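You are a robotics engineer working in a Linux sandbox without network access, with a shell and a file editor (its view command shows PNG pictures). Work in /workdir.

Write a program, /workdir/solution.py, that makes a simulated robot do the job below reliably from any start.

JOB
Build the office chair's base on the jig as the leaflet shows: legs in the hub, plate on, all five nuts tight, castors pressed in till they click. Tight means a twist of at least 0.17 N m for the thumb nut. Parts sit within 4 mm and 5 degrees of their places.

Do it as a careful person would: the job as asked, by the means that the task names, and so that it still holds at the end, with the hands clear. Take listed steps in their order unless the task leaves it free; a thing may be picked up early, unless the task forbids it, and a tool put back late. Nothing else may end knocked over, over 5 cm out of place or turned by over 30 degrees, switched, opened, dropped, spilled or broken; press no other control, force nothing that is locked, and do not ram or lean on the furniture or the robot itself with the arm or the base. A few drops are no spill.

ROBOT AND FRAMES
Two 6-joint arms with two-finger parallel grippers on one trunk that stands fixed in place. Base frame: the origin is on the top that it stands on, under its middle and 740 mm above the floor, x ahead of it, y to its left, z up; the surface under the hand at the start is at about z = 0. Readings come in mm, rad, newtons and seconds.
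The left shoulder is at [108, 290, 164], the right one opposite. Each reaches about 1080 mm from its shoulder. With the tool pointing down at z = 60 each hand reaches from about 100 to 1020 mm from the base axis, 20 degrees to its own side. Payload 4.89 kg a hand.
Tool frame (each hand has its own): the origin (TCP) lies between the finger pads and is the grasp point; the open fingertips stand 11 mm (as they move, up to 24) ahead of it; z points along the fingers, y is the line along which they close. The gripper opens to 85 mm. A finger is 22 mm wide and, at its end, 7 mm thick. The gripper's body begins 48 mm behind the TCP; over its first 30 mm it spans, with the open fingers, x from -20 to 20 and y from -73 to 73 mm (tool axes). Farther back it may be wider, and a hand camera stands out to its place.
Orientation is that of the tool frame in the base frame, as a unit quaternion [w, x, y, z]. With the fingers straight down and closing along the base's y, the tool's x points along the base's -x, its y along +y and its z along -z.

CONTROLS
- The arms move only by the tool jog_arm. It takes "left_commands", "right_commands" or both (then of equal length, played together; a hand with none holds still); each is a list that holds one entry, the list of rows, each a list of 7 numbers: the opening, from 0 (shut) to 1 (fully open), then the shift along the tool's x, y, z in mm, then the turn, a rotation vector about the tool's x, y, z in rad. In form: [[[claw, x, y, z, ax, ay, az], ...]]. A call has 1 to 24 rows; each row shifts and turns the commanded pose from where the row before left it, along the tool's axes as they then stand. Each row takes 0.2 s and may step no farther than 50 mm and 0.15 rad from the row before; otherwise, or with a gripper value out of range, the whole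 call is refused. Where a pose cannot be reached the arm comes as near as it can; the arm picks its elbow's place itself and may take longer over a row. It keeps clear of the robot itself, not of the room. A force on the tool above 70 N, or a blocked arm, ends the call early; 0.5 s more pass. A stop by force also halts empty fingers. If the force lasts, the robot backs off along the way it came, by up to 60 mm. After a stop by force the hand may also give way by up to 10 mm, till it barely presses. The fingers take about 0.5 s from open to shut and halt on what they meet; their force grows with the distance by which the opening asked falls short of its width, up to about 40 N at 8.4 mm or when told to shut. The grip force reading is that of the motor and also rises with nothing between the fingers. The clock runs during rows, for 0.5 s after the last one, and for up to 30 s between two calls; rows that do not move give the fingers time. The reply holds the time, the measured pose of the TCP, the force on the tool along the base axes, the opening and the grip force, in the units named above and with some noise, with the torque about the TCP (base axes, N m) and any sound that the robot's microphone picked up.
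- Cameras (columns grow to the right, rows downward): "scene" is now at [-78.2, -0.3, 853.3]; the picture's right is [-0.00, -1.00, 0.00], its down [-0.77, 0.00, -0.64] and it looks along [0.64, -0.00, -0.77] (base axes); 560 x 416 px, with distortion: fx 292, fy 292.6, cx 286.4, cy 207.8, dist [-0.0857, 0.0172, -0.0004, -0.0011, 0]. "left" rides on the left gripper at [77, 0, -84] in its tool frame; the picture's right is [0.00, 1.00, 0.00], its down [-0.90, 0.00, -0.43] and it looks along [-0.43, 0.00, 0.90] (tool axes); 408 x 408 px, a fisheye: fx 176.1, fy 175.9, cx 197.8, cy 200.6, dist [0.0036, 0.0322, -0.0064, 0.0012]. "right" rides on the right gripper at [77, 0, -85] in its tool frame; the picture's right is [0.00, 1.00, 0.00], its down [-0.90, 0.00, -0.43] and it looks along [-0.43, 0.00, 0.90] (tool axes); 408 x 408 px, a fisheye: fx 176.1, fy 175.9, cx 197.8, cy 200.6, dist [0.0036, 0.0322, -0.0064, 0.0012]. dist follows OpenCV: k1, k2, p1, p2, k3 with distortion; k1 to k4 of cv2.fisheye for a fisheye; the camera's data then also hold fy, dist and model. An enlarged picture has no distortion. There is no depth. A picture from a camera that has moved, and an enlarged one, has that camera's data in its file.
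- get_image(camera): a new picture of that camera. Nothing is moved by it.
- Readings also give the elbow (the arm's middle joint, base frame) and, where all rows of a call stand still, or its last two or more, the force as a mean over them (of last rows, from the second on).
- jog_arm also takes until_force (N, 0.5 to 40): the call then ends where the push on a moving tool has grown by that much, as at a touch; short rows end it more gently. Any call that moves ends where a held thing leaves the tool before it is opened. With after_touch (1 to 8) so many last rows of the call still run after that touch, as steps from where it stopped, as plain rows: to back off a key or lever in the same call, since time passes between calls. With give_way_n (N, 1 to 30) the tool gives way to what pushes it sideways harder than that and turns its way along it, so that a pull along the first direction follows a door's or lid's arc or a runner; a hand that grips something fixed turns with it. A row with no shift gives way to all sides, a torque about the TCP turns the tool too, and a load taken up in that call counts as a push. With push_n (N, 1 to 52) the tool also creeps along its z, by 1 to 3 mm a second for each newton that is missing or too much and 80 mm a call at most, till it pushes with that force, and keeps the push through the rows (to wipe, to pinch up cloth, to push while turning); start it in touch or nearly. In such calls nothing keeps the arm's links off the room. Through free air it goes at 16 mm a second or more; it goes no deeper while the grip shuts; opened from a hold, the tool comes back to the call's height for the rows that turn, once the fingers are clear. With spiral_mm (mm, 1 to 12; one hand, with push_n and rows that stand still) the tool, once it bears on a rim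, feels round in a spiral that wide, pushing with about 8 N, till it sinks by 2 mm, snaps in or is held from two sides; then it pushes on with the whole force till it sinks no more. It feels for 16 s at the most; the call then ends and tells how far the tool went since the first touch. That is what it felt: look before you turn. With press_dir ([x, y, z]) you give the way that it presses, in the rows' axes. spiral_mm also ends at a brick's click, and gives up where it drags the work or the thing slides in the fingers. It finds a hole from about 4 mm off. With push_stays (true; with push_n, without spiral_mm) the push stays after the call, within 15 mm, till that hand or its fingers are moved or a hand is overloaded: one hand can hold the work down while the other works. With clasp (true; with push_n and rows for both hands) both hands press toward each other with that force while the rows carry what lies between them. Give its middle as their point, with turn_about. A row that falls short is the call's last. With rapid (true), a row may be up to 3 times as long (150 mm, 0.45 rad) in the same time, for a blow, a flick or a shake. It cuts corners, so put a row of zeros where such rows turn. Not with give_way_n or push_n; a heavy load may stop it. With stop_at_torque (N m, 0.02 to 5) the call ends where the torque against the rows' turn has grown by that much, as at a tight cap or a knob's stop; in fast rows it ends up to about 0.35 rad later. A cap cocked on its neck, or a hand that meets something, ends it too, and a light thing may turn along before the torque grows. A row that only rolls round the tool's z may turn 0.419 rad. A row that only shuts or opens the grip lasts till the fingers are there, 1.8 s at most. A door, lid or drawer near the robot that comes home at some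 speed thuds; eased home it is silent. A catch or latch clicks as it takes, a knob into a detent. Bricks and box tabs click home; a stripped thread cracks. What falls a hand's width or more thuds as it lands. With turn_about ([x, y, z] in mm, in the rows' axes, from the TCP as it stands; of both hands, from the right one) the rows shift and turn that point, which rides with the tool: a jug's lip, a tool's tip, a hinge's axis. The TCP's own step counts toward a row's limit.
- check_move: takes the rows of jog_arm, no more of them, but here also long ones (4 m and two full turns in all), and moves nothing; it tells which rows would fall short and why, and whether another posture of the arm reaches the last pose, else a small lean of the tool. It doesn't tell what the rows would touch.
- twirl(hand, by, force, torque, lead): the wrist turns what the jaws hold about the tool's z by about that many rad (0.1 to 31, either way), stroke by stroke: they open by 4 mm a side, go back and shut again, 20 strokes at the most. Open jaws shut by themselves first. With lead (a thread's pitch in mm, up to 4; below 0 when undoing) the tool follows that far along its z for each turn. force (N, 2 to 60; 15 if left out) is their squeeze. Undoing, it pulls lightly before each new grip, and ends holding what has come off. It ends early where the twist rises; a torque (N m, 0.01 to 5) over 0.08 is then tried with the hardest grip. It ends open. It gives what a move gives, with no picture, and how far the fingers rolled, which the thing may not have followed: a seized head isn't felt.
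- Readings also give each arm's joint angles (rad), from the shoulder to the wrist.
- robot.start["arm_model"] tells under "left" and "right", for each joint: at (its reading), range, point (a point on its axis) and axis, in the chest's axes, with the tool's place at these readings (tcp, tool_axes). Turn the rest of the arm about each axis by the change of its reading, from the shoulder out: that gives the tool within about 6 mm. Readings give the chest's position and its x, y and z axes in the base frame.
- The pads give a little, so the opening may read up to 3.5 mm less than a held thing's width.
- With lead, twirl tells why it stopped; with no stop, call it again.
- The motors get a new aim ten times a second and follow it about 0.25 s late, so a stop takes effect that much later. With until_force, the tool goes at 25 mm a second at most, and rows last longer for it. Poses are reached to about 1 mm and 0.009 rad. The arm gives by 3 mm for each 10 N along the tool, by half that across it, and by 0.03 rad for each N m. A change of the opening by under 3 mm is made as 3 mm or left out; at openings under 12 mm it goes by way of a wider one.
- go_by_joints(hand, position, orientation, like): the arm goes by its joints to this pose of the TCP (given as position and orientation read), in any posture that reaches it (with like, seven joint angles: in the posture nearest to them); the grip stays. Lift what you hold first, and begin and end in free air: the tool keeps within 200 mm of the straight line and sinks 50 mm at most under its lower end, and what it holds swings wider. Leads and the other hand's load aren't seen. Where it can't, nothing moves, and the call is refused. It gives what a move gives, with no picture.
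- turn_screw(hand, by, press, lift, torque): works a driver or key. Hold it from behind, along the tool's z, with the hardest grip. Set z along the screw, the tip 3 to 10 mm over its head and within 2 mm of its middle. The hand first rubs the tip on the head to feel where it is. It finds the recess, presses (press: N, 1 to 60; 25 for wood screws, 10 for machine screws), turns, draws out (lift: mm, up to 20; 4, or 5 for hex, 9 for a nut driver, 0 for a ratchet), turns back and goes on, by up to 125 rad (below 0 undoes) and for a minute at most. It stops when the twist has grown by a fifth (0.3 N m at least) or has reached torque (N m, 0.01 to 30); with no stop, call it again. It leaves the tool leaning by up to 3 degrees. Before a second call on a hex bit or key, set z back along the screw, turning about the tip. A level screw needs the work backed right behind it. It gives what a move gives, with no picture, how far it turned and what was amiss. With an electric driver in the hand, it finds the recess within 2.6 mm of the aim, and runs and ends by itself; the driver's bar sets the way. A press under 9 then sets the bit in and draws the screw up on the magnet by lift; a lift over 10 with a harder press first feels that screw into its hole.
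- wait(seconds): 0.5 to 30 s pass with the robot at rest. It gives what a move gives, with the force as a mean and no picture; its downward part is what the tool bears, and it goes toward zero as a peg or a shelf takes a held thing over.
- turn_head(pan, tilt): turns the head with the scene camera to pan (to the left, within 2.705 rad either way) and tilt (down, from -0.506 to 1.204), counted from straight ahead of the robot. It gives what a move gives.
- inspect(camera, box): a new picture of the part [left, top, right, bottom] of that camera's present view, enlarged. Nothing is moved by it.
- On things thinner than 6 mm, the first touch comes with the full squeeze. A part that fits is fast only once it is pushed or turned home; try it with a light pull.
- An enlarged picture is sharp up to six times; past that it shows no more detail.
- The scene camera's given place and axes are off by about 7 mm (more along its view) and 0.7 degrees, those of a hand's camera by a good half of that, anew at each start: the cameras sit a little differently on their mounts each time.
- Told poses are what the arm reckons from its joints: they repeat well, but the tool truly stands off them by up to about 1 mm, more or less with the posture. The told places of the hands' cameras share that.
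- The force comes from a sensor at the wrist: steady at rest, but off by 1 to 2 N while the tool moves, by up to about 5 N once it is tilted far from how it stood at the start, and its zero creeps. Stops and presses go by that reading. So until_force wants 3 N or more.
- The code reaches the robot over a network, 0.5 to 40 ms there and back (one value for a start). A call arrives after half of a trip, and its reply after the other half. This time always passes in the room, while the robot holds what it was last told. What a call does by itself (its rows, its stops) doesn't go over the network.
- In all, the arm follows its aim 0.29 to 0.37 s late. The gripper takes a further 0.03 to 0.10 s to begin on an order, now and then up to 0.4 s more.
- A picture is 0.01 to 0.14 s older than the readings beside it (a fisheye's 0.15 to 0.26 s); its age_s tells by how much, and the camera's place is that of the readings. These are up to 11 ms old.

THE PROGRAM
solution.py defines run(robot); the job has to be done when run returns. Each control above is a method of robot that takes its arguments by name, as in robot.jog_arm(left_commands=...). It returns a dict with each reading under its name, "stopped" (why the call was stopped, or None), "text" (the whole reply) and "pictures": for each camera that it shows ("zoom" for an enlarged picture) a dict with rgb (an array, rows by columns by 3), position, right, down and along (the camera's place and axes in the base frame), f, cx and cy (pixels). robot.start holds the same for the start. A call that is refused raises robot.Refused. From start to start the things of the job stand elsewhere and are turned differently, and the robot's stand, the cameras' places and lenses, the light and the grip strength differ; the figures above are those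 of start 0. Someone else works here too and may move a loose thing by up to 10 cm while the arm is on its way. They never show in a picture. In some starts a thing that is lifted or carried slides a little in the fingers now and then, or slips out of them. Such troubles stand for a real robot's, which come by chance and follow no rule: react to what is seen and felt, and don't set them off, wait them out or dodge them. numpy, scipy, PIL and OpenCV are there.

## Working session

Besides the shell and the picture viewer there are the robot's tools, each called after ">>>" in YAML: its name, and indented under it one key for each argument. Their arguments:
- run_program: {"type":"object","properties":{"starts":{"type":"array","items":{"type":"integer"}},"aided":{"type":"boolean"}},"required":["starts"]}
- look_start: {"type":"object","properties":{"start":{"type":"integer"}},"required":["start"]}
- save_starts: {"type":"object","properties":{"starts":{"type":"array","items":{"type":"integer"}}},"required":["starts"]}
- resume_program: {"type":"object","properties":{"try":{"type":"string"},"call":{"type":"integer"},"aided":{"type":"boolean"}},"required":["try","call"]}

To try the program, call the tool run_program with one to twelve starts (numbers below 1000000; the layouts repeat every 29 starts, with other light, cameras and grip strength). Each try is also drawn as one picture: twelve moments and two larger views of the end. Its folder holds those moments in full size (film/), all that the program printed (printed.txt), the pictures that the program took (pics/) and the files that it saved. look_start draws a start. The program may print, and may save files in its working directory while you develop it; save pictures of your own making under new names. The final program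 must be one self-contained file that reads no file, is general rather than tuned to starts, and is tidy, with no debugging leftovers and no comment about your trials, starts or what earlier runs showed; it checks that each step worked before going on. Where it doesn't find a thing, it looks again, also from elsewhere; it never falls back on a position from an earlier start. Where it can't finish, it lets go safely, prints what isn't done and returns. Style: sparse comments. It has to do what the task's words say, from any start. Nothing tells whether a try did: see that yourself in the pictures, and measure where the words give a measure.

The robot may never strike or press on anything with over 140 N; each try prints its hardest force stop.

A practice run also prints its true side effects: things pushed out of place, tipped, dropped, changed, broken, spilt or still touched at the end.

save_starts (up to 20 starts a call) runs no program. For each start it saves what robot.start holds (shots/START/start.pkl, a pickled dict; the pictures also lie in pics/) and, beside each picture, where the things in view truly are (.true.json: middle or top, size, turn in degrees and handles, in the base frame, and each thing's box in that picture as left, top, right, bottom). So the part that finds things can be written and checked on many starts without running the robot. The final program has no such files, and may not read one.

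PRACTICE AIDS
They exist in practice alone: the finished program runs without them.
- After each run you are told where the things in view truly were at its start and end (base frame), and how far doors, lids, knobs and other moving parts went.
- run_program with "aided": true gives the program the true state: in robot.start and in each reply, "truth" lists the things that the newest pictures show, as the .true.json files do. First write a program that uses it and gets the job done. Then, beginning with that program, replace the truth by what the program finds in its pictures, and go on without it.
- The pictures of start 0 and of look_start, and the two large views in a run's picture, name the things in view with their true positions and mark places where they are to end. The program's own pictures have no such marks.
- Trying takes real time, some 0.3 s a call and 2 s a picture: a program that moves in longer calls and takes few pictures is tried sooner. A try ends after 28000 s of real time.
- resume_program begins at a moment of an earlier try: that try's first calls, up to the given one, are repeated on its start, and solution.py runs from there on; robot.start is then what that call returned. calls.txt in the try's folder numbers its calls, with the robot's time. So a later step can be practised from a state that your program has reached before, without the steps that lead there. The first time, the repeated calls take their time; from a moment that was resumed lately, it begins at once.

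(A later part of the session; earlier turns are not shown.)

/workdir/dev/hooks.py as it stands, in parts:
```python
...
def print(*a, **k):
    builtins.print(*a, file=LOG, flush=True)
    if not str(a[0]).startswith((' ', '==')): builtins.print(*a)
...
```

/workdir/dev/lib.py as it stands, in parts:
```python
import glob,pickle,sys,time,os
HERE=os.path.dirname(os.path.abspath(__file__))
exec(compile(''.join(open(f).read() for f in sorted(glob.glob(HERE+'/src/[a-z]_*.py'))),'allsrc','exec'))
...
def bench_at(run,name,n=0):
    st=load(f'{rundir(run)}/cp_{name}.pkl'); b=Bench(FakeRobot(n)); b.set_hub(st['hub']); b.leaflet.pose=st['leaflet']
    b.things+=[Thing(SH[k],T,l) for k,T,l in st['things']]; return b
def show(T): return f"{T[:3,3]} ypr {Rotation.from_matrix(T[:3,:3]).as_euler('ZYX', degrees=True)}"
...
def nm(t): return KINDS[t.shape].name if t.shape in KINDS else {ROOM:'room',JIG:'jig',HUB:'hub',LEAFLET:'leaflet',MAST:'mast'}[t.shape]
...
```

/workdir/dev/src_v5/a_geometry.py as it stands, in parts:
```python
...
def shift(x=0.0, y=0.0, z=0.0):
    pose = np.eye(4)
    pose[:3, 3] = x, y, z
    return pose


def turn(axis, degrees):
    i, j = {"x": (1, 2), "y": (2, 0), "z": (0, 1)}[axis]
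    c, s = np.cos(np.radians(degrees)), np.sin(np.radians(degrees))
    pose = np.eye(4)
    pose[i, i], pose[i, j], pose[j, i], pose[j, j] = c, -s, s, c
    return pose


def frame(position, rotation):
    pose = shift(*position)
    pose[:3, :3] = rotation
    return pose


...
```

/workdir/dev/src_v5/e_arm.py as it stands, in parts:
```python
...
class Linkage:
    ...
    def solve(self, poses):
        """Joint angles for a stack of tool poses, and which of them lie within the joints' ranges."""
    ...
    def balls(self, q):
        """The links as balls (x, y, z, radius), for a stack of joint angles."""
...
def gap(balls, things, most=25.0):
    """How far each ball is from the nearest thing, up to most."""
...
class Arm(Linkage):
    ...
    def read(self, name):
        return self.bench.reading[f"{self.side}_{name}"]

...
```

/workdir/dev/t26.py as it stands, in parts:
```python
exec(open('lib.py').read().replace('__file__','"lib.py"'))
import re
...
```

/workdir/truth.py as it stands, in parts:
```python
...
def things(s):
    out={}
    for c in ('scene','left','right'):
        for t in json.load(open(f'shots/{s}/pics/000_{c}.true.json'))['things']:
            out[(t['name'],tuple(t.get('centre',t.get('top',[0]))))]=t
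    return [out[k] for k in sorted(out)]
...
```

```bash
cd /workdir/dev; awk '/== castor 1/,0' ../runs/029_start7/log.txt | grep -v "fitted\|push_n\|hover leg\|study castor\|press_home" | cut -c1-200 | head -150
```

```text
== castor 1 call 410 t=1469.3 real 1367 missing [0, 0, 0, 0]
  make_room #410 cost 45.7
  slide_leaflet #410 
  take #410 right leaflet at [424.2 118.6 131.5] 
   -> width 2.9
    find_leaflet leaflet [424, 427] [ 3.  -2.5  0.  -0.1 -0.3 -0.5] 0.72 39 [ 519.6 -168.     0.5] ypr [-3.5 -0.3 -0.1]
    recognise castor [431, 433] -> [980.3 273.   25.2] ypr [-154.5   -0.4   90.5] 0.83 147 | est-true [ 1.1 -1.5  1.1] yaw -155.0 tilt 90 5.8s
  take #433 left castor at [954.1 281.6  25.2] cost 13.4 w 57 g [20.   5.7 34.7] ypr [ -90.  -45. -180.] to seat [561.4 144.3  82.7] ypr [-126.    0.    0.]
    glance castor [436] [-0.1 -0.   0.2 -0.2 -0.1 -0.3] 0.92 84 | est-true [ 1.  -1.5  1.3] yaw -155.0 tilt 90
   -> width 57.2
  insert #439 
    #444 t=1562.6 jog_arm {'until_force': 5} p=[554.4, 125.2, 137.8] F=[-0.4, -0.7, 0.8] w=57.2 g=48.4 ['stopped in row 5 (left hand): TOUCH']
   -> depth [ 1.8  0.7  2.  -0.8  0.4 -0.1]
    recognise castor [450, 452] -> [558.4 138.3  81.9] ypr [-126.1   -7.9    0.4] 0.84 122 | est-true [ 0.1 -2.6  1.4] yaw -126.0 tilt 0 11.4s
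  take #452 left castor at [549.3 126.2 103.3] cost 3.9 w 48.0 g [ 5.6  0.  39.5] ypr [180.  55. 180.] to seat [1019.2   -4.8   82.7] ypr [-0.  0.  0.]
    glance castor [455] [-0.2  0.2 -0.2  0.2 -0.   0. ] 0.78 63 | est-true [ 1.1 -0.6  1. ] yaw -126.0 tilt 0
   -> width 48.1
    #458 t=1601.0 jog_arm {'until_force': 14} p=[558.3, 137.6, 127.7] F=[0.3, -1.9, -0.5] w=48.1 g=48.5 ['heard: pop', 'stopped in row 4 (left hand): TOUCH']
castor 1: the castor is caught
  look_at #460 [582.3 170.4   0. ] 300
    recognise castor [465, 467] -> [557.3 135.1  81.5] ypr [-125.9  -11.1    0.2] 0.83 146 | est-true [-1.1 -3.8  1. ] yaw -126.0 tilt 0 17.9s
  take #467 left castor at [549.6 124.7 103.7] cost 5.3 w 48.0 g [ 5.2  0.  38.9] ypr [180.  60. 180.] to seat [1019.2   -4.8   82.7] ypr [-0.  0.  0.]
    glance castor [470] [-0.2  0.1  0.4  0.1 -0.1  0. ] 0.70 46 | est-true [ 0.4 -1.2  1. ] yaw -126.0 tilt 0
   -> width 48.4
  insert #473 
    #479 t=1652.1 jog_arm {'until_force': 5} p=[1022.5, -6.6, 124.2] F=[0.6, 1.1, 1.5] w=48.1 g=48.3 ['stopped in row 12 (left hand): TOUCH']
   -> depth [-1.5 -2.2  3.2 -0.1  0.1  0. ]
    glance castor [482] [-0.2 -0.4  0.2  0.2  0.6 -0. ] 0.70 48 | est-true [-0.4 -1.3  1.1] yaw 0.0 tilt 0
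  take #482 left castor at [1037.6   -7.3  105.1] cost 5.3 w 48.0 g [ 5.2  0.  38.9] ypr [180.  60. 180.] to table [1017.6   -7.3   86.1] ypr [-0.  0.  0.]
    glance castor [484] [ 0.   0.4  0.   0.1  0.1 -0. ] 0.68 43 | est-true [-0.4 -0.9  1.1] yaw 0.0 tilt 0
   -> width 48.1
== castor 2 call 491 t=1670.0 real 1542 missing [0, 0, 0, 0]
    recognise castor [495, 497] -> [666.5 194.5  24.9] ypr [-164.2    0.1   90.2] 0.84 154 | est-true [ 1.  -0.6  0.8] yaw -164.0 tilt 90 7.8s
  take #497 left castor at [642.  207.4  24.8] cost 9.5 w 57 g [20.   5.7 34.7] ypr [ 90.  45. 180.] to seat [561.4 144.3  82.7] ypr [-36.   0.   0.]
    glance castor [499] [ 0.   0.4 -0.1  0.1 -0.  -0.1] 0.89 83 | est-true [ 1.  -0.2  0.7] yaw -164.0 tilt 90
   -> width 57.2
  insert #502 
    #508 t=1711.6 jog_arm {'until_force': 5} p=[580.9, 134.1, 140.0] F=[0.4, -1.9, 0.6] w=56.7 g=46.9 ['stopped in row 4 (left hand): TOUCH']
   -> depth [-0.7 -1.6  3.3  0.3  2.8 -0.3]
    recognise castor [516, 518] -> [566.9 139.8  81.6] ypr [-36.3  -9.4   0.5] 0.74 90 | est-true [ 3.2 -1.2  0.6] yaw -36.0 tilt 0 16.5s
  take #518 right castor at [578.1 131.3 103.4] cost 0.0 w 48.0 g [12.   0.  42.9] ypr [180.   0. 180.] to seat [ 844.1 -245.4   82.7] ypr [-72.   0.   0.]
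    glance castor [520] [-0.1 -0.3  0.1  0.  -0.   0.1] 0.89 74 | est-true [ 1.  -0.   0.5] yaw -36.0 tilt 0
   -> width 48.1
  insert #523 
    #528 t=1769.7 jog_arm {'until_force': 5} p=[848.2, -256.2, 128.3] F=[-0.6, -0.4, 1.1] w=48.1 g=48.8 ['stopped in row 12 (right hand): TOUCH']
   -> depth [-0.6  1.3  2.8  0.3  0.   0.1]
    glance castor [531] [-0.3  0.5  0.4 -0.2  0.6  0.1] 0.89 73 | est-true [1.  0.9 1.9] yaw -72.0 tilt 0
  take #531 right castor at [ 851.  -263.1  104.9] cost 0.0 w 48.0 g [12.   0.  42.9] ypr [180.   0. 180.] to table [ 844.8 -244.    85.9] ypr [-72.   0.   0.]
    glance castor [533] [ 0.1  0.1 -0.1  0.1  0.1  0. ] 0.87 70 | est-true [1.1 1.  1.9] yaw -72.0 tilt 0
   -> width 48.1
== castor 3 call 540 t=1787.6 real 1643 missing [0, 0, 0, 0]
    recognise castor [545, 547] -> [722.  553.6  25. ] ypr [126.    0.4  89.8] 0.84 157 | est-true [ 1.6 -2.1  0.9] yaw 126.0 tilt 90 10.4s
  take #547 left castor at [725.6 581.   24.9] cost 5.6 w 53.5 g [25.   6.2 39.1] ypr [ 119.8   35.4 -135.3] to seat [844.4 236.   82.7] ypr [72.  0.  0.]
    glance castor [550] [-0.   0.6 -0.1  0.2  0.3  0.2] 0.79 66 | est-true [ 1.5 -1.5  0.8] yaw 126.0 tilt 90
   -> width 53.3
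  insert #553 
    #554 t=1823.4 jog_arm {} p=[862.7, 364.8, 143.9] F=[-0.2, 0.1, 0.6] w=0.0 g=25.3 ['stopped in row 14 (left hand): the held thing left the tool']
castor 3: the left arm was stopped: stopped in row 14 (left hand): the held thing left the tool; the commanded pose is now the measured one
  look_at #554 [862.7 364.8   0. ] 300
    #555 t=1828.5 jog_arm {} p=[808.4, 419.1, 215.4] F=[0.6, -0.3, 0.0] w=85.3 g=0.0 ['heard: thud, thud, thud']
    recognise castor [557] -> [599.4  79.9  94.8] ypr [60.4 29.4 -1. ] 0.47 1 | est-true [-320.6  -76.6   77.5] yaw 60.0 tilt 90 8.9s
    recognise castor [560, 562] -> [738.4 456.9  24.7] ypr [-147.9   -0.1   90.3] 0.86 160 | est-true [ 1.4 -0.7  0.6] yaw -148.0 tilt 90 4.4s
  take #562 left castor at [711.4 462.3  24.6] cost 3.8 w 57 g [20.  4. 36.] ypr [ 90.  30. 180.] to seat [844.4 236.   82.7] ypr [72.  0.  0.]
    glance castor [565] [-0.1 -0.1  0.1  0.  -0.1 -0.2] 0.84 92 | est-true [ 1.2 -0.8  0.7] yaw -148.0 tilt 90
   -> width 57.2
  insert #568 
    #573 t=1868.6 jog_arm {'until_force': 5} p=[845.8, 254.3, 139.1] F=[0.7, -0.3, 1.7] w=57.2 g=48.7 ['stopped in row 5 (left hand): TOUCH']
   -> depth [-2.1 -0.8  2.7  0.4  0.5 -0. ]
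    glance castor [577] [-0.7 -0.3  1.   0.2 -0.4  0.3] 0.85 89 | est-true [-0.8 -1.4  2.2] yaw 72.0 tilt 0
  take #577 left castor at [850.2 252.6 105.2] cost 0.0 w 48.0 g [12.   0.  42.9] ypr [180.   0. 180.] to table [844.  233.5  86.2] ypr [72.  0.  0.]
    glance castor [579] [ 0.9 -0.6 -0.2 -0.1  0.2  0.3] 0.92 76 | est-true [ 0.1 -2.   2.1] yaw 72.0 tilt 0
   -> width 48.1
== castor 4 call 586 t=1894.1 real 1735 missing [0, 0, 0, 1]
  make_room #586 cost 18.6
    recognise castor [589] -> [900.3 331.9  64.7] ypr [-89.2  22.8 174.5] 0.31 -19 | est-true [ 46.6  67.7 -62.5] yaw 72.0 tilt 0 3.9s
    recognise castor [590] -> [864.2 281.7 101.8] ypr [-107.7   26.7   -0.7] 0.82 26 | est-true [4.4 3.5 7.8] yaw 72.0 tilt 0 5.9s
    recognise castor [591, 594] -> [907.2 170.9  24.7] ypr [60.3 -0.2 90. ] 0.85 166 | est-true [ 0.6 -1.1  0.8] yaw 60.0 tilt 90 9.4s
  take #594 left castor at [933.6 178.9  24.8] cost 18.6 w 53.5 g [18.1  8.5 32.9] ypr [15.2 -9.7 87.4] to table [976.1 485.4  24. ] ypr [-60.   0.  90.]
    glance castor [598] [-0.2 -0.2  0.1  0.1  0.4  0.2] 0.83 76 | est-true [ 0.4 -1.3  0.9] yaw 60.0 tilt 90
   -> width 53.6
  set_down #601 
    #606 t=1959.3 jog_arm {'until_force': 4} p=[956.8, 453.8, 33.1] F=[0.5, -0.2, 1.0] w=53.6 g=48.1 ['stopped in row 13 (left hand): TOUCH']
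    recognise castor [611, 613] -> [976.7 485.8  25.7] ypr [-60.7  -0.3  90.3] 0.83 154 | est-true [ 1.  -0.9  1.7] yaw -61.0 tilt 90 8.6s
  take #613 left castor at [969.9 459.1  25.6] cost 9.8 w 57 g [20.  7. 33.] ypr [ -90.  -60. -180.] to seat [561.4 144.3  82.7] ypr [-126.    0.    0.]
    glance castor [616] [-0.2  0.  -0.3 -0.2 -0.   0.1] 0.92 107 | est-true [ 0.7 -0.9  1.4] yaw -61.0 tilt 90
   -> width 57.2
  insert #619 
castor 4: the castor has slid too far in the fingers
  lay_down #623 
    #626 t=2013.1 jog_arm {'until_force': 4} p=[620.6, 474.5, 51.5] F=[0.8, 0.5, 0.3] w=54.3 g=45.4 ['stopped in row 14 (left hand): TOUCH']
  look_at #628 [623.9 451.9   0. ] 300
    recognise castor [633, 635] -> [599.2 501.6  25.3] ypr [ 0.5 -0.7 90.1] 0.83 152 | est-true [ 1.3 -1.2  1.5] yaw 0.0 tilt 90 6.9s
  take #635 left castor at [619.3 482.8  25.5] cost 9.5 w 57 g [20.   5.7 34.7] ypr [ 90.  45. 180.] to seat [561.4 144.3  82.7] ypr [-36.   0.   0.]
    glance castor [638] [-0.  -0.5 -0.2  0.1 -0.1 -0.2] 0.91 87 | est-true [ 1.3 -1.8  1.3] yaw 0.0 tilt 90
   -> width 57.2
  insert #641 
    #647 t=2057.5 jog_arm {'until_force': 5} p=[580.7, 135.1, 141.6] F=[0.2, -1.6, 1.2] w=57.2 g=47.7 ['stopped in row 3 (left hand): TOUCH']
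   -> depth [-1.8 -1.6  4.1  0.3  3.7 -0.2]
    recognise castor [653, 655] -> [561.2 142.   84.8] ypr [-36.8  -0.4  -0.1] 0.87 165 | est-true [ 1.2 -0.8  1. ] yaw -37.0 tilt 0 12.2s
  take #655 left castor at [577.1 130.2 104. ] cost 0.0 w 48.0 g [12.   0.  42.9] ypr [180.   0. 180.] to seat [ 561.2 -153.3   82.7] ypr [-144.    0.    0.]
    glance castor [657] [ 0.2 -0.1  0.2  0.   0.  -0.1] 0.92 78 | est-true [ 1.3 -0.9  1.2] yaw -37.0 tilt 0
   -> width 48.1
  insert #660 
    #666 t=2108.5 jog_arm {'until_force': 5} p=[550.3, -161.9, 133.1] F=[-0.2, 0.1, 1.9] w=48.1 g=48.7 ['stopped in row 13 (left hand): TOUCH']
   -> depth [ 0.7  1.5  3.2  0.1  0.2 -0.2]
    glance castor [669] [-0.  -0.  -0.1  0.1  0.4 -0. ] 0.94 82 | est-true [ 0.1 -0.7  1.7] yaw -144.0 tilt 0
  take #669 left castor at [ 545.1 -166.7  104.7] cost 0.0 w 48.0 g [12.   0.  42.9] ypr [180.   0. 180.] to table [ 561.3 -154.9   85.7] ypr [-144.    0.    0.]
    glance castor [671] [ 0.  -0.2  0.1  0.1  0.1 -0.2] 0.95 82 | est-true [ 0.1 -1.   1.8] yaw -144.0 tilt 0
   -> width 48.1
== castor 5 call 681 t=2131.9 real 1971 missing [0, 0, 0, 1]
  look_at #681 [676.4 475.4   0. ] 280
    recognise castor [685] -> [838.2 225.1 104.3] ypr [72.1 28.2 -1.2] 0.78 38 | est-true [-5.9 -2.4  9.6] yaw 72.0 tilt 0 5.1s
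    recognise castor [686] -> [596.5 110.2  99.4] ypr [76.4 27.5 -1.1] 0.34 -14 | est-true [-249.6 -116.9    5. ] yaw 72.0 tilt 0 4.3s
  look_at #686 [916.4 475.3   0. ] 280
  look_at #688 [676.2 235.4   0. ] 280
    recognise castor [691] -> [845.2 241.9  50.7] ypr [98.7 -8.3 93.8] 0.27 -10 | est-true [  8.9  11.5 -49.7] yaw 72.0 tilt 0 3.3s
    recognise castor [692] -> [744.2 318.9  34.3] ypr [  -2.8  -44.5 -179.9] 0.20 -52 | est-true [-80.2  64.6 -67.3] yaw 72.0 tilt 0 3.4s
    recognise castor [693] -> [714.8 316.5  44. ] ypr [ 179.1  -30.4 -179.7] 0.20 -55 | est-true [-164.1   63.8  -64.3] yaw 72.0 tilt 0 3.3s
    recognise castor [694] -> [592.4 326.1 127.3] ypr [ -89.7   22.4 -176.7] 0.26 -27 | est-true [-258.4   61.8    0.2] yaw 72.0 tilt 0 3.5s
  look_at #694 [916.2 235.3   0. ] 280
    recognise castor [698] -> [643.2 345.8  53.9] ypr [ -93.7  -60.9 -176.6] 0.28 -43 | est-true [-209.4   66.4  -39.8] yaw 72.0 tilt 0 3.4s
    recognise castor [699] -> [666.5 325.7 127.2] ypr [-90.2  22.4 177.8] 0.31 -18 | est-true [-186.2   61.5   -0. ] yaw 72.0 tilt 0 3.4s
  look_at #699 [436.4 475.6   0. ] 280
  look_at #701 [436.2 235.6   0. ] 280
    recognise castor [704] -> [823.8 119.6  98.4] ypr [147.6  35.8  -3.6] 0.27 -23 | est-true [ -51.9 -119.7    0. ] yaw 72.0 tilt 0 4.2s
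    recognise castor [705] -> [856.3  62.9  26.5] ypr [146.5  48.2  -1. ] 0.67 9 | est-true [ -18.9 -175.2  -77.8] yaw 72.0 tilt 0 3.4s
  make_room #705 cost inf
    recognise castor [708] -> [673.1 299.5 122.3] ypr [ -43.1   69.9 -172.8] 0.44 -3 | est-true [-185.1   55.6   -5. ] yaw 72.0 tilt 0 3.3s
    recognise castor [709] -> [743.8 305.3 118.9] ypr [-133.5   11.2  179.9] 0.15 -35 | est-true [-119.3   40.8   -5.6] yaw 72.0 tilt 0 3.4s
    recognise castor [710] -> [883.7 362.8  76. ] ypr [-105.3  -28.4  178.3] 0.61 18 | est-true [ 24.1  84.2 -33.2] yaw 72.0 tilt 0 3.4s
castor 5: there is no way to take a castor to its seat
    recognise castor [713] -> [593.7  72.7  88. ] ypr [61.8 30.6 -1.4] 0.55 10 | est-true [ 60.  263.7  -7.9] yaw -144.0 tilt 0 4.0s
    recognise castor [717] -> [ 519.9 -168.7  130.5] ypr [32.8 50.4 -3.2] 0.90 21 | est-true [-3.7 14.  25.2] yaw -144.0 tilt 0 6.0s
    recognise castor [722, 724] -> [ 562.4 -156.4   84.4] ypr [-144.1   -0.     0.7] 0.80 68 | est-true [ 0.1 -1.   1.4] yaw -144.0 tilt 0 9.6s
  take #724 left castor at [ 546.  -167.8  103.4] cost 1.4 w 57 g [20. -0. 37.] ypr [ -90.    0. -180.] to seat [561.4 144.3  82.7] ypr [144.   0.   0.]
    glance castor [726] [ 0.1  0.1  0.   0.1 -0.2  0.2] 0.80 39 | est-true [ 0.  -0.8  1.4] yaw -144.0 tilt 0
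   -> width 57.2
    #729 t=2270.2 jog_arm {'until_force': 14} p=[546.4, -167.0, 128.7] F=[-1.3, 0.6, -2.4] w=57.2 g=47.8 ['stopped in row 5 (left hand): TOUCH']
castor 5: the castor is caught
  look_at #731 [ 545.9 -167.6    0. ] 300
    recognise castor [737, 739] -> [ 556.3 -158.1   77.8] ypr [-145.2  -13.     0.6] 0.73 58 | est-true [-1.4 -1.6 -1.2] yaw -144.0 tilt 0 9.6s
  take #739 left castor at [ 546.9 -165.3  103.9] cost 1.4 w 48.0 g [12.   0.  42.9] ypr [  0.   0. 180.] to seat [561.4 144.3  82.7] ypr [144.   0.   0.]
    glance castor [743] [-0.4  0.2 -0.1 -0.1 -0.  -0.3] 0.54 10 | est-true [ 1.5 -0.1  1.8] yaw -144.0 tilt 0
    glance castor [743] [-1.3 -0.6 -0.2 -0.   2.2 -0.3] 0.85 53 | est-true [ 0.6 -0.9  1.7] yaw -144.0 tilt 0
   -> width 48.1
    #746 t=2312.3 jog_arm {'until_force': 14} p=[551.6, -161.0, 132.0] F=[-0.3, 0.2, -2.9] w=48.1 g=48.6 ['stopped in row 5 (left hand): TOUCH']
castor 5: the castor is caught
  look_at #748 [ 552.1 -161.4    0. ] 300
    recognise castor [754, 756] -> [ 563.  -157.1   82. ] ypr [-143.5   -3.     0.1] 0.82 103 | est-true [ 0.7 -0.3  0. ] yaw -143.0 tilt 0 9.7s
  take #756 right castor at [ 548.4 -167.8  102. ] cost 2.2 w 57 g [20. -0. 37.] ypr [ 90.   0. 180.] to seat [561.4 144.3  82.7] ypr [144.   0.   0.]
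```

```bash
cd /workdir/dev; awk '/== thumb nut 1/,/== thumb nut 5/' ../runs/029_start15/log.txt | grep -v "study nut\|tighten nut\|recognise" | cut -c1-250 | head -90
```

```text
== thumb nut 1 call 231 t=495.8 real 667 missing [0, 0, 0, 0]
  take #237 left thumb nut at [476.8 510.1   9.8] cost 0.2 w 24 g [-0.  -0.  31.7] ypr [-157.5    0.  -180. ] to seat [660.8  28.3  70.3] ypr [36.1  0.   0. ]
    glance nut [239] [ 0.4  0.1  0.2  0.1 -0.2  0. ] 0.93 24 | est-true [-0.8 -0.8 -1. ] yaw -103.0 tilt 0
   -> width 24.4
  insert #242 
    fitted nut [246] [ 0.4 -0.1 -0.3 -0.2 -0.4 -0.2] 0.78 13 | est-true [ 0.1 -1.1 -0.7] yaw -76.0 tilt 2
    hover plate [246] [ 0.5 -0.1  0.   0.   0.  -0.1] 0.94 28 | est-true [-0.  -0.5 -0.5] yaw 90.0 tilt 0
    #248 t=527.4 jog_arm {'until_force': 3} p=[660.9, 27.5, 102.0] F=[-0.1, -0.7, 0.2] w=24.4 g=41.2 ['stopped in row 9 (left hand): TOUCH']
    #249 t=529.5 jog_arm {'push_n': 6} p=[660.8, 27.7, 101.7] F=[-2.6, 0.5, 6.6] w=24.1 g=41.9 []
   -> depth [ -0.2  -0.9  -0.6  -0.1  -0.2 -17.9]
    glance nut [252] [-0.8 -0.2  0.5  0.2  0.6 -5.6] 0.91 21 | est-true [-0.7 -0.7 -0.3] yaw -100.0 tilt 0
  tighten #252 
    glance nut [254] [-0.1 -1.  -0.4 -0.7 -0.7  2.2] 0.90 16 | est-true [-0.3 -0.7 -0.7] yaw -100.0 tilt 0
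    #256 t=599.6 twirl {'hand': 'left', 'by': 31.0, 'lead': 1.0, 'torque': 0.26} p=[661.2, 28.2, 98.3] F=[-0.3, -0.3, 0.1] w=34.5 g=0.0 ['fingers rolled: 19.548', 'strokes: 7']
    #257 t=666.1 twirl {'hand': 'left', 'by': 29.460845396000774, 'lead': 1.0, 'torque': 0.26} p=[660.9, 28.2, 97.3] F=[-0.4, -0.3, -0.4] w=33.5 g=0.1 ['fingers rolled: 14.364', 'strokes: 7', 'stopped: the twist at the wrist rose to the torque asked 
== thumb nut 2 call 261 t=673.5 real 800 missing [0, 0, 0, 0]
  take #267 left thumb nut at [395.1 442.1   9.7] cost 0.3 w 24 g [ 0.  -0.  31.7] ypr [-67.5   0.  180. ] to seat [557.1  -5.5  70.3] ypr [-149.9    0.     0. ]
    glance nut [269] [0.2 0.2 0.1 0.3 0.1 0.1] 0.91 22 | est-true [-0.7 -0.7 -1.1] yaw -22.0 tilt 0
   -> width 24.4
  insert #272 
    fitted nut [276] [ 0.7 -1.3  0.2  0.1 -0.2  0.2] 0.75 11 | est-true [-0.  -0.6 -0.5] yaw -83.0 tilt 3
    hover plate [276] [ 0.6 -0.5  0.1 -0.  -0.   0.1] 0.57 7 | est-true [-0.  -0.9 -0.4] yaw 90.0 tilt 0
    #278 t=704.5 jog_arm {'until_force': 3} p=[557.2, -4.6, 102.0] F=[-0.1, -0.5, 0.1] w=24.4 g=41.9 ['stopped in row 10 (left hand): TOUCH']
    #279 t=706.5 jog_arm {'push_n': 6} p=[557.6, -4.6, 101.8] F=[-2.7, -2.3, 6.3] w=24.1 g=42.0 []
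   -> depth [ -0.4   1.   -0.    0.4   0.2 -18.1]
    glance nut [282] [-0.1  0.4  0.6  0.9  0.8 -5.7] 0.88 19 | est-true [-0.2 -0.8  0.4] yaw -107.0 tilt 0
  tighten #282 
    glance nut [284] [ 0.4 -0.3  0.2  0.7 -0.5  2. ] 0.84 15 | est-true [-0.5 -0.8  0. ] yaw -107.0 tilt 0
    #286 t=777.2 twirl {'hand': 'left', 'by': 31.0, 'lead': 1.0, 'torque': 0.26} p=[557.6, -5.5, 100.4] F=[-0.3, -0.4, -0.3] w=34.5 g=0.0 ['fingers rolled: 17.977', 'strokes: 7']
    #287 t=839.0 twirl {'hand': 'left', 'by': 31.0, 'lead': 1.0, 'torque': 0.26} p=[558.4, -5.5, 98.2] F=[-0.2, -0.5, -0.7] w=34.5 g=0.0 ['fingers rolled: 15.882', 'strokes: 6']
    #288 t=859.3 twirl {'hand': 'left', 'by': 15.14984539600077, 'lead': 1.0, 'torque': 0.26} p=[558.3, -5.5, 98.1] F=[-0.2, -0.2, -0.5] w=34.5 g=0.0 ['fingers rolled: 0.227', 'strokes: 2', 'stopped: the twist at the wrist rose to the torque asked fo
== thumb nut 3 call 292 t=864.7 real 957 missing [0, 0, 0, 0]
  take #297 left thumb nut at [351.7 438.9   9.6] cost 0.9 w 24 g [-2.8  6.9 35.4] ypr [112.5  20.  180. ] to seat [660.8 -39.   70.3] ypr [9.1 0.  0. ]
    glance nut [300] [-0.5  0.2  0.4 -0.3  0.1  0.1] 0.66 13 | est-true [-0.8 -1.  -0.9] yaw -87.0 tilt 0
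   -> width 24.4
  insert #303 
    fitted nut [307] [-0.1 -0.7  0.4 -0.6  0.6  0.4] 0.69 11 | est-true [-0.3 -0.6  0.4] yaw 76.0 tilt 5
    hover plate [307] [ 0.9 -1.1  0.  -0.   0.   0.1] 0.95 30 | est-true [ 0.3 -1.5 -0.5] yaw 90.0 tilt 0
    #309 t=902.1 jog_arm {'until_force': 3} p=[657.9, -33.8, 106.5] F=[-1.2, -0.5, 0.6] w=24.4 g=42.2 ['stopped in row 10 (left hand): TOUCH']
    #310 t=904.1 jog_arm {'push_n': 6} p=[659.7, -33.2, 106.3] F=[-3.8, -0.2, 7.1] w=24.4 g=41.6 []
   -> depth [  0.4  -2.2   1.   -0.4  -0.3 -17.7]
    glance nut [313] [-0.3 -0.4 -1.6  1.2  4.7  3. ] 0.22 -20 | est-true [  0.2 -69.5   4.2] yaw 100.0 tilt 0
    glance nut [313] [-1.4  0.7 -1.   3.5 10.2  7. ] 0.16 -33 | est-true [ -0.9 -68.4   4.8] yaw 100.0 tilt 0
    glance nut [313] [-0.7  0.2 -0.9  0.7  8.2  6.3] 0.15 -28 | est-true [ -0.2 -68.8   4.9] yaw 100.0 tilt 0
    glance nut [313] [-0.8 -0.7 -1.4  6.8  7.2  5.1] 0.21 -32 | est-true [ -0.3 -69.7   4.4] yaw 100.0 tilt 0
thumb nut 3: the thumb nut does not lie in its seat
  look_at #313 [655.1 -16.5   0. ] 300
  take #329 left thumb nut at [297.4 329.8   9.2] cost 1.1 w 24 g [-6.9  2.8 35.4] ypr [ 157.5   20.  -180. ] to seat [660.8 -39.   70.3] ypr [-35.9   0.    0. ]
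    glance nut [332] [-0.   0.4  0.4 -0.4  0.3  0.5] 0.75 19 | est-true [-0.6 -0.7 -1.5] yaw -91.0 tilt 0
   -> width 24.4
  insert #335 
    fitted nut [339] [ 1.4 -3.  -1.8 -0.1  0.2  0.3] 0.82 12 | est-true [ 2.  -3.8 -2.4] yaw 78.0 tilt 2
    hover plate [339] [ 0.8 -1.2  0.  -0.   0.   0.2] 0.96 29 | est-true [ 0.2 -1.6 -0.5] yaw 90.0 tilt 0
    #341 t=968.4 jog_arm {'until_force': 3} p=[656.8, -30.3, 106.3] F=[-1.2, -1.4, 0.3] w=24.4 g=41.8 ['stopped in row 11 (left hand): TOUCH']
    #342 t=970.4 jog_arm {'push_n': 6} p=[659.1, -30.5, 105.9] F=[-5.6, -2.8, 7.2] w=24.4 g=42.3 []
   -> depth [  1.6  -1.5  -1.6  -0.2  -0.1 -17.9]
    glance nut [345] [ 0.3 -0.3 -0.1 -0.2 -2.7 -2.1] 0.71 13 | est-true [ 0.6 -2.5 -1.9] yaw 55.0 tilt 0
  tighten #345 
    glance nut [347] [ 0.5 -1.   0.6  0.7 -0.4 -1.7] 0.76 11 | est-true [ 0.4 -1.  -1.3] yaw 55.0 tilt 0
    #349 t=1041.4 twirl {'hand': 'left', 'by': 31.0, 'lead': 1.0, 'torque': 0.26} p=[661.2, -38.6, 97.9] F=[0.0, -0.5, -0.7] w=35.6 g=0.1 ['fingers rolled: 17.453', 'strokes: 7']
    #350 t=1102.0 twirl {'hand': 'left', 'by': 31.0, 'lead': 1.0, 'torque': 0.26} p=[661.3, -38.6, 95.7] F=[0.2, -1.0, -0.8] w=35.6 g=0.1 ['fingers rolled: 15.708', 'strokes: 6']
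    #351 t=1124.5 twirl {'hand': 'left', 'by': 15.847845396000771, 'lead': 1.0, 'torque': 0.26} p=[661.1, -38.7, 95.3] F=[0.0, -0.7, -1.2] w=35.6 g=0.1 ['fingers rolled: 1.379', 'strokes: 3', 'stopped: the twist at the wrist rose to the torque asked 
== thumb nut 4 call 355 t=1129.1 real 1148 missing [0, 0, 1, 0]
  take #360 left thumb nut at [601.4 246.1  10.5] cost 1.8 w 24 g [-2.8 -6.9 35.4] ypr [-112.5   20.  -180. ] to seat [596.7  49.1  70.3] ypr [168.1   0.    0. ]
    glance nut [362] [-0.1  0.  -0.  -0.3 -0.8  0.7] 0.67 12 | est-true [ 0.2 -1.9 -0.5] yaw 76.0 tilt 0
   -> width 24.8
  insert #365 
    fitted nut [367] [-0.  -1.1  0.1 -0.6 -1.2  0.8] 0.72 12 | est-true [-1.3 -2.3 -0.3] yaw 56.0 tilt 5
    hover plate [367] [ 0.3 -1.2  0.  -0.   0.   0.1] 0.56 5 | est-true [-0.2 -1.6 -0.5] yaw 90.0 tilt 0
    #369 t=1156.5 jog_arm {'until_force': 3} p=[600.8, 56.8, 106.3] F=[-0.3, -1.5, -0.1] w=24.8 g=42.0 ['stopped in row 10 (left hand): TOUCH']
    #370 t=1158.5 jog_arm {'push_n': 6} p=[603.7, 55.1, 106.3] F=[-1.4, -0.1, 6.5] w=24.8 g=41.1 []
   -> depth [ -1.1  -0.2   0.8   0.1   0.1 -17.7]
    glance nut [373] [ 0.2 -0.2 -0.  -0.6 -1.3  1.3] 0.08 -24 | est-true [-63.   20.8   5.5] yaw 100.0 tilt 0
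    glance nut [373] [-1.6  5.4 -2.2  1.1 -4.   2.4] 0.15 -22 | est-true [-64.9  26.4   3.4] yaw 100.0 tilt 0
    glance nut [373] [-2.5  3.6 -0.5 -0.2  7.5 -6.4] 0.16 -20 | est-true [37.2 57.6  5. ] yaw 79.0 tilt 0
    glance nut [373] [-2.3  5.5 -2.6 -0.2 -5.5  0.7] 0.20 -22 | est-true [37.5 59.6  2.9] yaw 79.0 tilt 0
thumb nut 4: the thumb nut does not lie in its seat
  look_at #373 [615.8  65.5   0. ] 300
  make_room #382 cost 27.5
  make_room #387 cost inf
thumb nut 4: there is no way to take a thumb nut to its seat
  make_room #392 cost 20.5
  take #397 right thumb nut at [572.1 108.6  24.3] cost 9.4 w 24 g [16.4  6.8 27.5] ypr [-157.5  -55.  -180. ] to seat [596.7  49.1  70.3] ypr [108.1   0.    0. ]
    glance nut [403] [ 0.1  0.3 -0.4  0.8  0.3  1.6] 0.51 -1 | est-true [ 1.3 -1.1  1. ] yaw 43.0 tilt 90
    glance nut [403] [-0.3  0.9 -0.3  0.1  2.5  9.5] 0.69 4 | est-true [ 0.8 -0.5  1. ] yaw 43.0 tilt 90
    glance nut [403] [-0.2  0.8 -0.2 -3.1  0.4 -6.7] 0.42 -5 | est-true [ 1.  -0.6  1.1] yaw 43.0 tilt 90
    glance nut [403] [-0.3  0.6 -0.4 -0.8  1.5 -2.4] 0.68 10 | est-true [ 0.9 -0.8  1. ] yaw 43.0 tilt 90
   -> width 24.1
  insert #406 
    fitted nut [410] [-1.1  0.2  1.4  1.8  0.8  3.5] 0.76 -1 | est-true [-1.6  0.5  0.2] yaw -128.0 tilt 2
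```

```bash
cd /workdir/dev; grep -B7 -A9 "did not slide" ../runs/029_start13/log.txt | cut -c1-220; echo; grep -B12 -A3 "is caught" ../runs/029_start13/log.txt | cut -c1-220; echo; grep -B8 -A2 leant ../runs/029_start14/log.txt | cut -c1-220; grep -c "snap" ../runs/029*/log.txt; grep "snap\|pop" ../runs/029*/log.txt | grep -v "push_n': [123]" | cut -c1-250;  grep "snap\|pop" ../runs/029*/log.txt | grep "spiral" | cut -c1-330
```

```text
    glance leg [113] [ 0.2 -0.6 -0.5  0.1 -0.1 -0. ] 0.94 109 | est-true [ 0.8 -0.2  1.5] yaw 144.0 tilt 0
== leg 3 call 113 t=230.6 real 362 missing [0, 0, 0, 0]
  make_room #113 cost inf
  slide_leaflet #113 
  take #113 left leaflet at [ 274.3 -121.5  131.6] 
   -> width 2.8
    find_leaflet leaflet [129, 133] [ 2.5 -4.2  0.1 -0.2 -0.4 -0.8] 0.46 -17 [ 378.7 -231.2    0.7] ypr [-7.  -0.4 -0.2]
leg 3: the leaflet did not slide to where it should
    study leg [137, 140] [-0.6  0.1 -1.1  1.  -0.3  0. ] 0.86 195 | est-true [-0.  -0.3  0.7] yaw 90.0 tilt 10
    recognise leg [137, 140] -> [ 579.6 -657.4   52.7] ypr [89.9  9.7  0.3] 0.89 201 | est-true [-0.1 -0.3  0.7] yaw 90.0 tilt 10 17.2s
  take #140 right leg at [ 579.9 -506.3   17.7] cost 2.6 w 47.3 g [114.1   0.    0.8] ypr [180. -10. 180.] to seat [ 615.5 -105.8   62. ] ypr [-0.1  0.   0. ]
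    glance leg [142] [ 0.2  0.4  0.2  0.  -0.1  0. ] 0.87 94 | est-true [0.1 0.1 0.9] yaw 90.0 tilt 10
   -> width 47.5
  insert #145 
    fitted leg [149] [ 1.2  0.1  0.1  0.  -0.2  0.3] 0.78 27 | est-true [ 0.5 -0.6  0.9] yaw 0.0 tilt 0
    hover hub [149] [-0.   0.4 -0.1 -0.  -0.  -0. ] 0.91 85 
   -> depth [-0.7  0.  -1.9  0.3 -0.4 -0.1]
--
  set_down #191 
    fitted nut [195] [-0.6 -0.3 -1.6  0.2  0.   0.2] 0.89 16 | est-true [-0.8 -1.2 -1.8] yaw -158.0 tilt 2
    #196 t=427.1 jog_arm {'until_force': 4} p=[539.7, 475.5, 31.6] F=[0.3, 0.5, 0.7] w=24.5 g=46.8 ['stopped in row 13 (left hand): TOUCH']
  slide_leaflet #198 
  take #198 left leaflet at [ 283.6 -219.1  131.6] cost 0.2 w 24 g [ 0.  -0.  31.7] ypr [-22.5   0.  180. ] to table [537.7 475.1   0. ] ypr [0. 0. 0.]
   -> width 3.2
    find_leaflet leaflet [213, 216] [-0.6  2.   0.1 -0.1 -0.1 -0.5] 0.76 42 [ 354.9 -154.     0.2] ypr [-6.6 -0.1 -0.1]
leg 5: the leaflet did not slide to where it should
  look_at #216 [427.5  99.1   0. ] 300
  make_room #218 cost inf
  slide_leaflet #218 
  take #218 right leaflet at [ 260.4 -142.9  131.6] 
   -> width 2.8
    find_leaflet leaflet [229, 232] [ 2.  -6.   0.1  0.1 -0.1 -0.7] 0.62 25 [367.7 -52.1   0.3] ypr [-6.8 -0.1  0.1]
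    study leg [238, 241] [-0.5  0.2  0.1 -0.2 -0.3  0.2] 0.91 230 | est-true [-0.  -0.5  0.4] yaw 90.0 tilt 10
    recognise leg [238, 241] -> [ 739.8 -657.6   52.6] ypr [89.9  9.7  0.6] 0.91 231 | est-true [-0.  -0.5  0.4] yaw 90.0 tilt 10 12.5s
  take #241 right leg at [ 740.  -506.5   17.4] cost 0.2 w 47.3 g [112.   0.   1.] ypr [180.   0. 180.] to seat [ 615.5 -105.8   62. ] ypr [-72.1   0.    0. ]

  insert #474 
    fitted castor [477] [ 0.4  0.3  0.2 -0.4 -0.5 -0.4] 0.78 62 | est-true [1.2 0.2 0.3] yaw -99.0 tilt 0
    hover leg [477] [ 1.9 -0.2 -0.  -0.   0.  -0.3] 0.81 11 | est-true [ 0.9 -0.7  1.8] yaw -144.0 tilt 0
    #479 t=1712.9 jog_arm {'until_force': 5} p=[413.3, -275.2, 137.1] F=[0.3, -0.9, 0.4] w=57.2 g=46.6 ['stopped in row 5 (right hand): TOUCH']
    #480 t=1718.5 jog_arm {'push_n': 11, 'spiral_mm': 4} p=[414.4, -273.8, 116.3] F=[0.6, -0.5, 0.5] w=57.2 g=46.7 ['the right tool went since the first touch: [1.1, 1.4, -20.7]', 'heard: snap', 'stopped in row 6 (right 
   -> depth [-1.4  0.4  0.7 -0.4 -0.2 -0. ]
    study castor [485, 487] [-0.3 -0.4 -0.3  1.  -0.9  0.4] 0.80 135 | est-true [ 0.7 -0.9  0.2] yaw -99.0 tilt 0
    recognise castor [485, 487] -> [ 409.3 -262.6   78.8] ypr [-99.  -15.7   0.5] 0.82 143 | est-true [-0.  -4.5  0.5] yaw -99.0 tilt 0 8.4s
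  take #487 right castor at [ 407.5 -272.2  101.9] cost 0.0 w 48.0 g [12.   0.  42.9] ypr [180.   0. 180.] to seat [ 693.1 -346.7   82.7] ypr [-72.1   0.    0. ]
    glance castor [489] [-0.3 -0.3  0.2  0.   0.1 -0. ] 0.86 68 | est-true [ 0.2 -0.5  0.1] yaw -99.0 tilt 0
   -> width 48.0
    #492 t=1746.8 jog_arm {'until_force': 14} p=[409.3, -264.0, 130.9] F=[-0.8, 0.5, -0.3] w=48.0 g=46.2 ['heard: pop', 'stopped in row 4 (right hand): TOUCH']
castor 2: the castor is caught
  look_at #494 [ 408.9 -264.1    0. ] 300
    study castor [499, 501] [ -0.4  -4.7  -4.    0.2 -12.5  -0.2] 0.80 129 | est-true [-0.4 -3.8  0.1] yaw -99.0 tilt 0
    recognise castor [499, 501] -> [ 411.6 -253.7   84.1] ypr [-99.1   0.4   0.4] 0.82 140 | est-true [ 0.3 -0.5 -0. ] yaw -99.0 tilt 0 15.0s

    study castor [590, 592] [ 0.1  0.3 -0.  -0.4 -0.5 -0.3] 0.82 147 | est-true [ 0.  -0.6  1.3] yaw 1.0 tilt 90
    recognise castor [590, 592] -> [572.1 513.3  25.2] ypr [  0.3  -0.5 -90.3] 0.82 148 | est-true [ 0.  -0.6  1.3] yaw 1.0 tilt 90 7.4s
  take #592 left castor at [592.  532.4  25.3] cost 5.1 w 57 g [20. -4. 36.] ypr [ -90.   30. -180.] to seat [ 460.1 -104.5   82.7] ypr [-143.9    0.     0. ]
    glance castor [595] [-0.7  0.1 -0.1 -0.1 -0.1  0.2] 0.86 90 | est-true [-0.7 -0.5  1.2] yaw 1.0 tilt 90
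   -> width 57.4
  insert #598 
    fitted castor [602] [ 0.2 -1.4  2.  -0.5 -0.7  0.6] 0.77 48 | est-true [-0.2 -0.2  2.3] yaw -143.0 tilt 0
    hover leg [602] [ 0.8  0.5  0.  -0.   0.  -0. ] 0.90 59 | est-true [ 0.3 -1.1  1.9] yaw -144.0 tilt 0
    #604 t=1921.3 jog_arm {'until_force': 5} p=[441.8, -110.7, 120.3] F=[-1.3, -1.6, 1.3] w=57.4 g=36.9 ['the left forearm leant on something, up to 6 N', 'stopped in row 12 (left hand): TOUCH']
   -> depth [-1.1 -0.5  3.7 -0.2  0.2  0.1]
    glance castor [607] [ 0.1  0.  -0.4 -1.8 -0.  -0.5] 0.80 73 | est-true [-0.4 -0.3  1.9] yaw -144.0 tilt 0
../runs/029_start10/log.txt:0
../runs/029_start11/log.txt:0
../runs/029_start12/log.txt:0
../runs/029_start13/log.txt:6
../runs/029_start14/log.txt:5
../runs/029_start15/log.txt:0
../runs/029_start16/log.txt:5
../runs/029_start2/log.txt:4
../runs/029_start3/log.txt:5
../runs/029_start6/log.txt:5
../runs/029_start7/log.txt:5
../runs/029_start9/log.txt:0
../runs/029_start13/log.txt:    #492 t=1746.8 jog_arm {'until_force': 14} p=[409.3, -264.0, 130.9] F=[-0.8, 0.5, -0.3] w=48.0 g=46.2 ['heard: pop', 'stopped in row 4 (right hand): TOUCH']
../runs/029_start7/log.txt:    #458 t=1601.0 jog_arm {'until_force': 14} p=[558.3, 137.6, 127.7] F=[0.3, -1.9, -0.5] w=48.1 g=48.5 ['heard: pop', 'stopped in row 4 (left hand): TOUCH']
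../runs/029_start13/log.txt:    #480 t=1718.5 jog_arm {'push_n': 11, 'spiral_mm': 4} p=[414.4, -273.8, 116.3] F=[0.6, -0.5, 0.5] w=57.2 g=46.7 ['the right tool went since the first touch: [1.1, 1.4, -20.7]', 'heard: snap', 'stopped in row 6 (right hand): it sank and bears again, or is held from two sides']
../runs/029_start7/log.txt:    #445 t=1568.7 jog_arm {'push_n': 11, 'spiral_mm': 4} p=[553.4, 122.6, 117.1] F=[0.4, 0.3, 0.8] w=57.2 g=48.5 ['the left tool went since the first touch: [-0.7, -2.5, -20.9]', 'heard: snap', 'stopped in row 6 (left hand): it sank and bears again, or is held from two sides']
```

```bash
cd /workdir/dev; sed -n '114,128p;199,212p' ../runs/029_start13/calls.txt | cut -c1-260; ls ../runs/029_start13 | grep -v "^p0" | head -40; grep -h "find_leaflet" ../runs/029_start13/log.txt | cut -c1-200
```

```text
114 237.6 s jog_arm
115 243.2 s jog_arm
116 244.6 s jog_arm
117 247.5 s jog_arm
118 248.7 s jog_arm
119 249.6 s jog_arm
120 255.1 s jog_arm
121 258.9 s jog_arm
122 259.8 s jog_arm
123 260.8 s jog_arm
124 262.9 s jog_arm
125 267.9 s jog_arm
126 271.6 s jog_arm
127 274.6 s jog_arm
128 277.5 s jog_arm
199 436.0 s jog_arm
200 441.4 s jog_arm
201 443.7 s jog_arm
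202 445.0 s jog_arm
203 448.0 s jog_arm
204 449.2 s jog_arm
205 450.1 s jog_arm
206 455.5 s jog_arm
207 458.6 s jog_arm
208 459.4 s jog_arm
209 460.5 s jog_arm
210 462.6 s jog_arm
211 467.3 s jog_arm
212 470.1 s jog_arm
calls.txt
cp_castor1.pkl
cp_castor2.pkl
cp_castor3.pkl
cp_castor4.pkl
cp_castor5.pkl
cp_clampplate.pkl
cp_findingthejig.pkl
cp_leg1.pkl
cp_leg2.pkl
cp_leg3.pkl
cp_leg4.pkl
cp_leg5.pkl
cp_thumbnut1.pkl
cp_thumbnut2.pkl
cp_thumbnut3.pkl
cp_thumbnut4.pkl
cp_thumbnut5.pkl
cp_tidyingup.pkl
film
film.png
log.txt
pics
printed.txt
solution.py
    find_leaflet leaflet [0, 0, 0] [-1.4  1.6  0.  -0.   0.  -2.4] 0.55 23 [ 367.7 -123.9    0. ] ypr [-6.1  0.  -0. ]
    find_leaflet leaflet [3, 7] [-3.2 -3.4  0.   0.1 -0.  -0.3] 0.55 11 [ 366.3 -135.2    0.1] ypr [-7.  -0.   0.1]
    find_leaflet leaflet [46, 49] [ 3.2  3.5  0.1 -0.  -0.1 -0.6] 0.79 45 [ 368.9 -132.7    0.3] ypr [-6.8 -0.1 -0. ]
    find_leaflet leaflet [129, 133] [ 2.5 -4.2  0.1 -0.2 -0.4 -0.8] 0.46 -17 [ 378.7 -231.2    0.7] ypr [-7.  -0.4 -0.2]
    find_leaflet leaflet [213, 216] [-0.6  2.   0.1 -0.1 -0.1 -0.5] 0.76 42 [ 354.9 -154.     0.2] ypr [-6.6 -0.1 -0.1]
    find_leaflet leaflet [229, 232] [ 2.  -6.   0.1  0.1 -0.1 -0.7] 0.62 25 [367.7 -52.1   0.3] ypr [-6.8 -0.1  0.1]
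    find_leaflet leaflet [697, 700] [ 2.1  3.   0.1 -0.  -0.1 -0.9] 0.74 38 [ 367.7 -133.7    0.3] ypr [-7.1 -0.1 -0. ]
```

```bash
cd /workdir/dev; cat > t27.py <<'EOF'
exec(open('lib.py').read().replace('__file__','"lib.py"'))
b=bench_at((29,14),'castor5',14); print(show(b.leaflet.pose))
g=frame((20,-4,36),Rotation.from_euler('ZYX',(-90,30,-180),degrees=True).as_matrix())
for z in (3,15,27,38):
    T=shift(460.1,-104.5,82.7+z)@turn('z',-143.9)@g
    q=b.left.solve(T[None])[0]; balls=b.left.balls(q)[0]
    print(z,q,T[:3,3]); G=np.array([gap(balls,[t],80.) for t in b.things]); 
    for k in range(len(balls)):
        if G[:,k].min()<25: print('  ',k,balls[k],nm(b.things[G[:,k].argmin()]),G[:,k].min().round(1))
EOF
python3 t27.py; grep "find_leaflet" ../runs/029_start14/log.txt | cut -c1-200; grep -h leaflet ../runs/029_start14/log.txt | tail -3 | cut -c1-200
```

```text
[396.88  -6.52   0.16] ypr [-0.31 -0.05  0.03]
3 [[ 0.7   0.37  1.99  2.87  1.45 -0.21]] [ 441.58 -113.05  121.7 ]
   19 [303.47  40.79 282.39  46.  ] leaflet 13.4
15 [[ 0.7   0.35  1.98  2.84  1.45 -0.21]] [ 441.58 -113.05  133.7 ]
   19 [303.47  40.79 294.39  46.  ] leaflet 19.5
27 [[ 0.7   0.33  1.97  2.81  1.45 -0.21]] [ 441.58 -113.05  145.7 ]
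38 [[ 0.7   0.31  1.96  2.78  1.45 -0.21]] [ 441.58 -113.05  156.7 ]
    find_leaflet leaflet [0, 0, 0] [-5.5 -1.7  0.   0.3  0.5 -0.1] 0.48 -23 [396.5  24.2  -0.8] ypr [-0.2  0.5  0.3]
    find_leaflet leaflet [4, 7] [-2.5  0.6  0.   0.2 -0.3 -0.5] 0.67 17 [401.4  35.7   0.5] ypr [-0.6 -0.3  0.2]
    find_leaflet leaflet [48, 51] [ 5.6 -1.2  0.1  0.   0.1 -0.4] 0.66 28 [400.   32.3  -0.1] ypr [-0.3  0.1  0. ]
    find_leaflet leaflet [397, 401] [ 2.2 -0.   0.1  0.  -0.  -0.4] 0.64 27 [396.9  -6.5   0.2] ypr [-0.3 -0.   0. ]
    find_leaflet leaflet [676, 679] [ 0.6 -0.2  0.1 -0.  -0.1 -0.2] 0.58 18 [395.4  33.5   0.2] ypr [-0.1 -0.1 -0. ]
  slide_leaflet #665 
  take #665 left leaflet at [301.8  -6.1 131.6] 
    find_leaflet leaflet [676, 679] [ 0.6 -0.2  0.1 -0.  -0.1 -0.2] 0.58 18 [395.4  33.5   0.2] ypr [-0.1 -0.1 -0. ]
```

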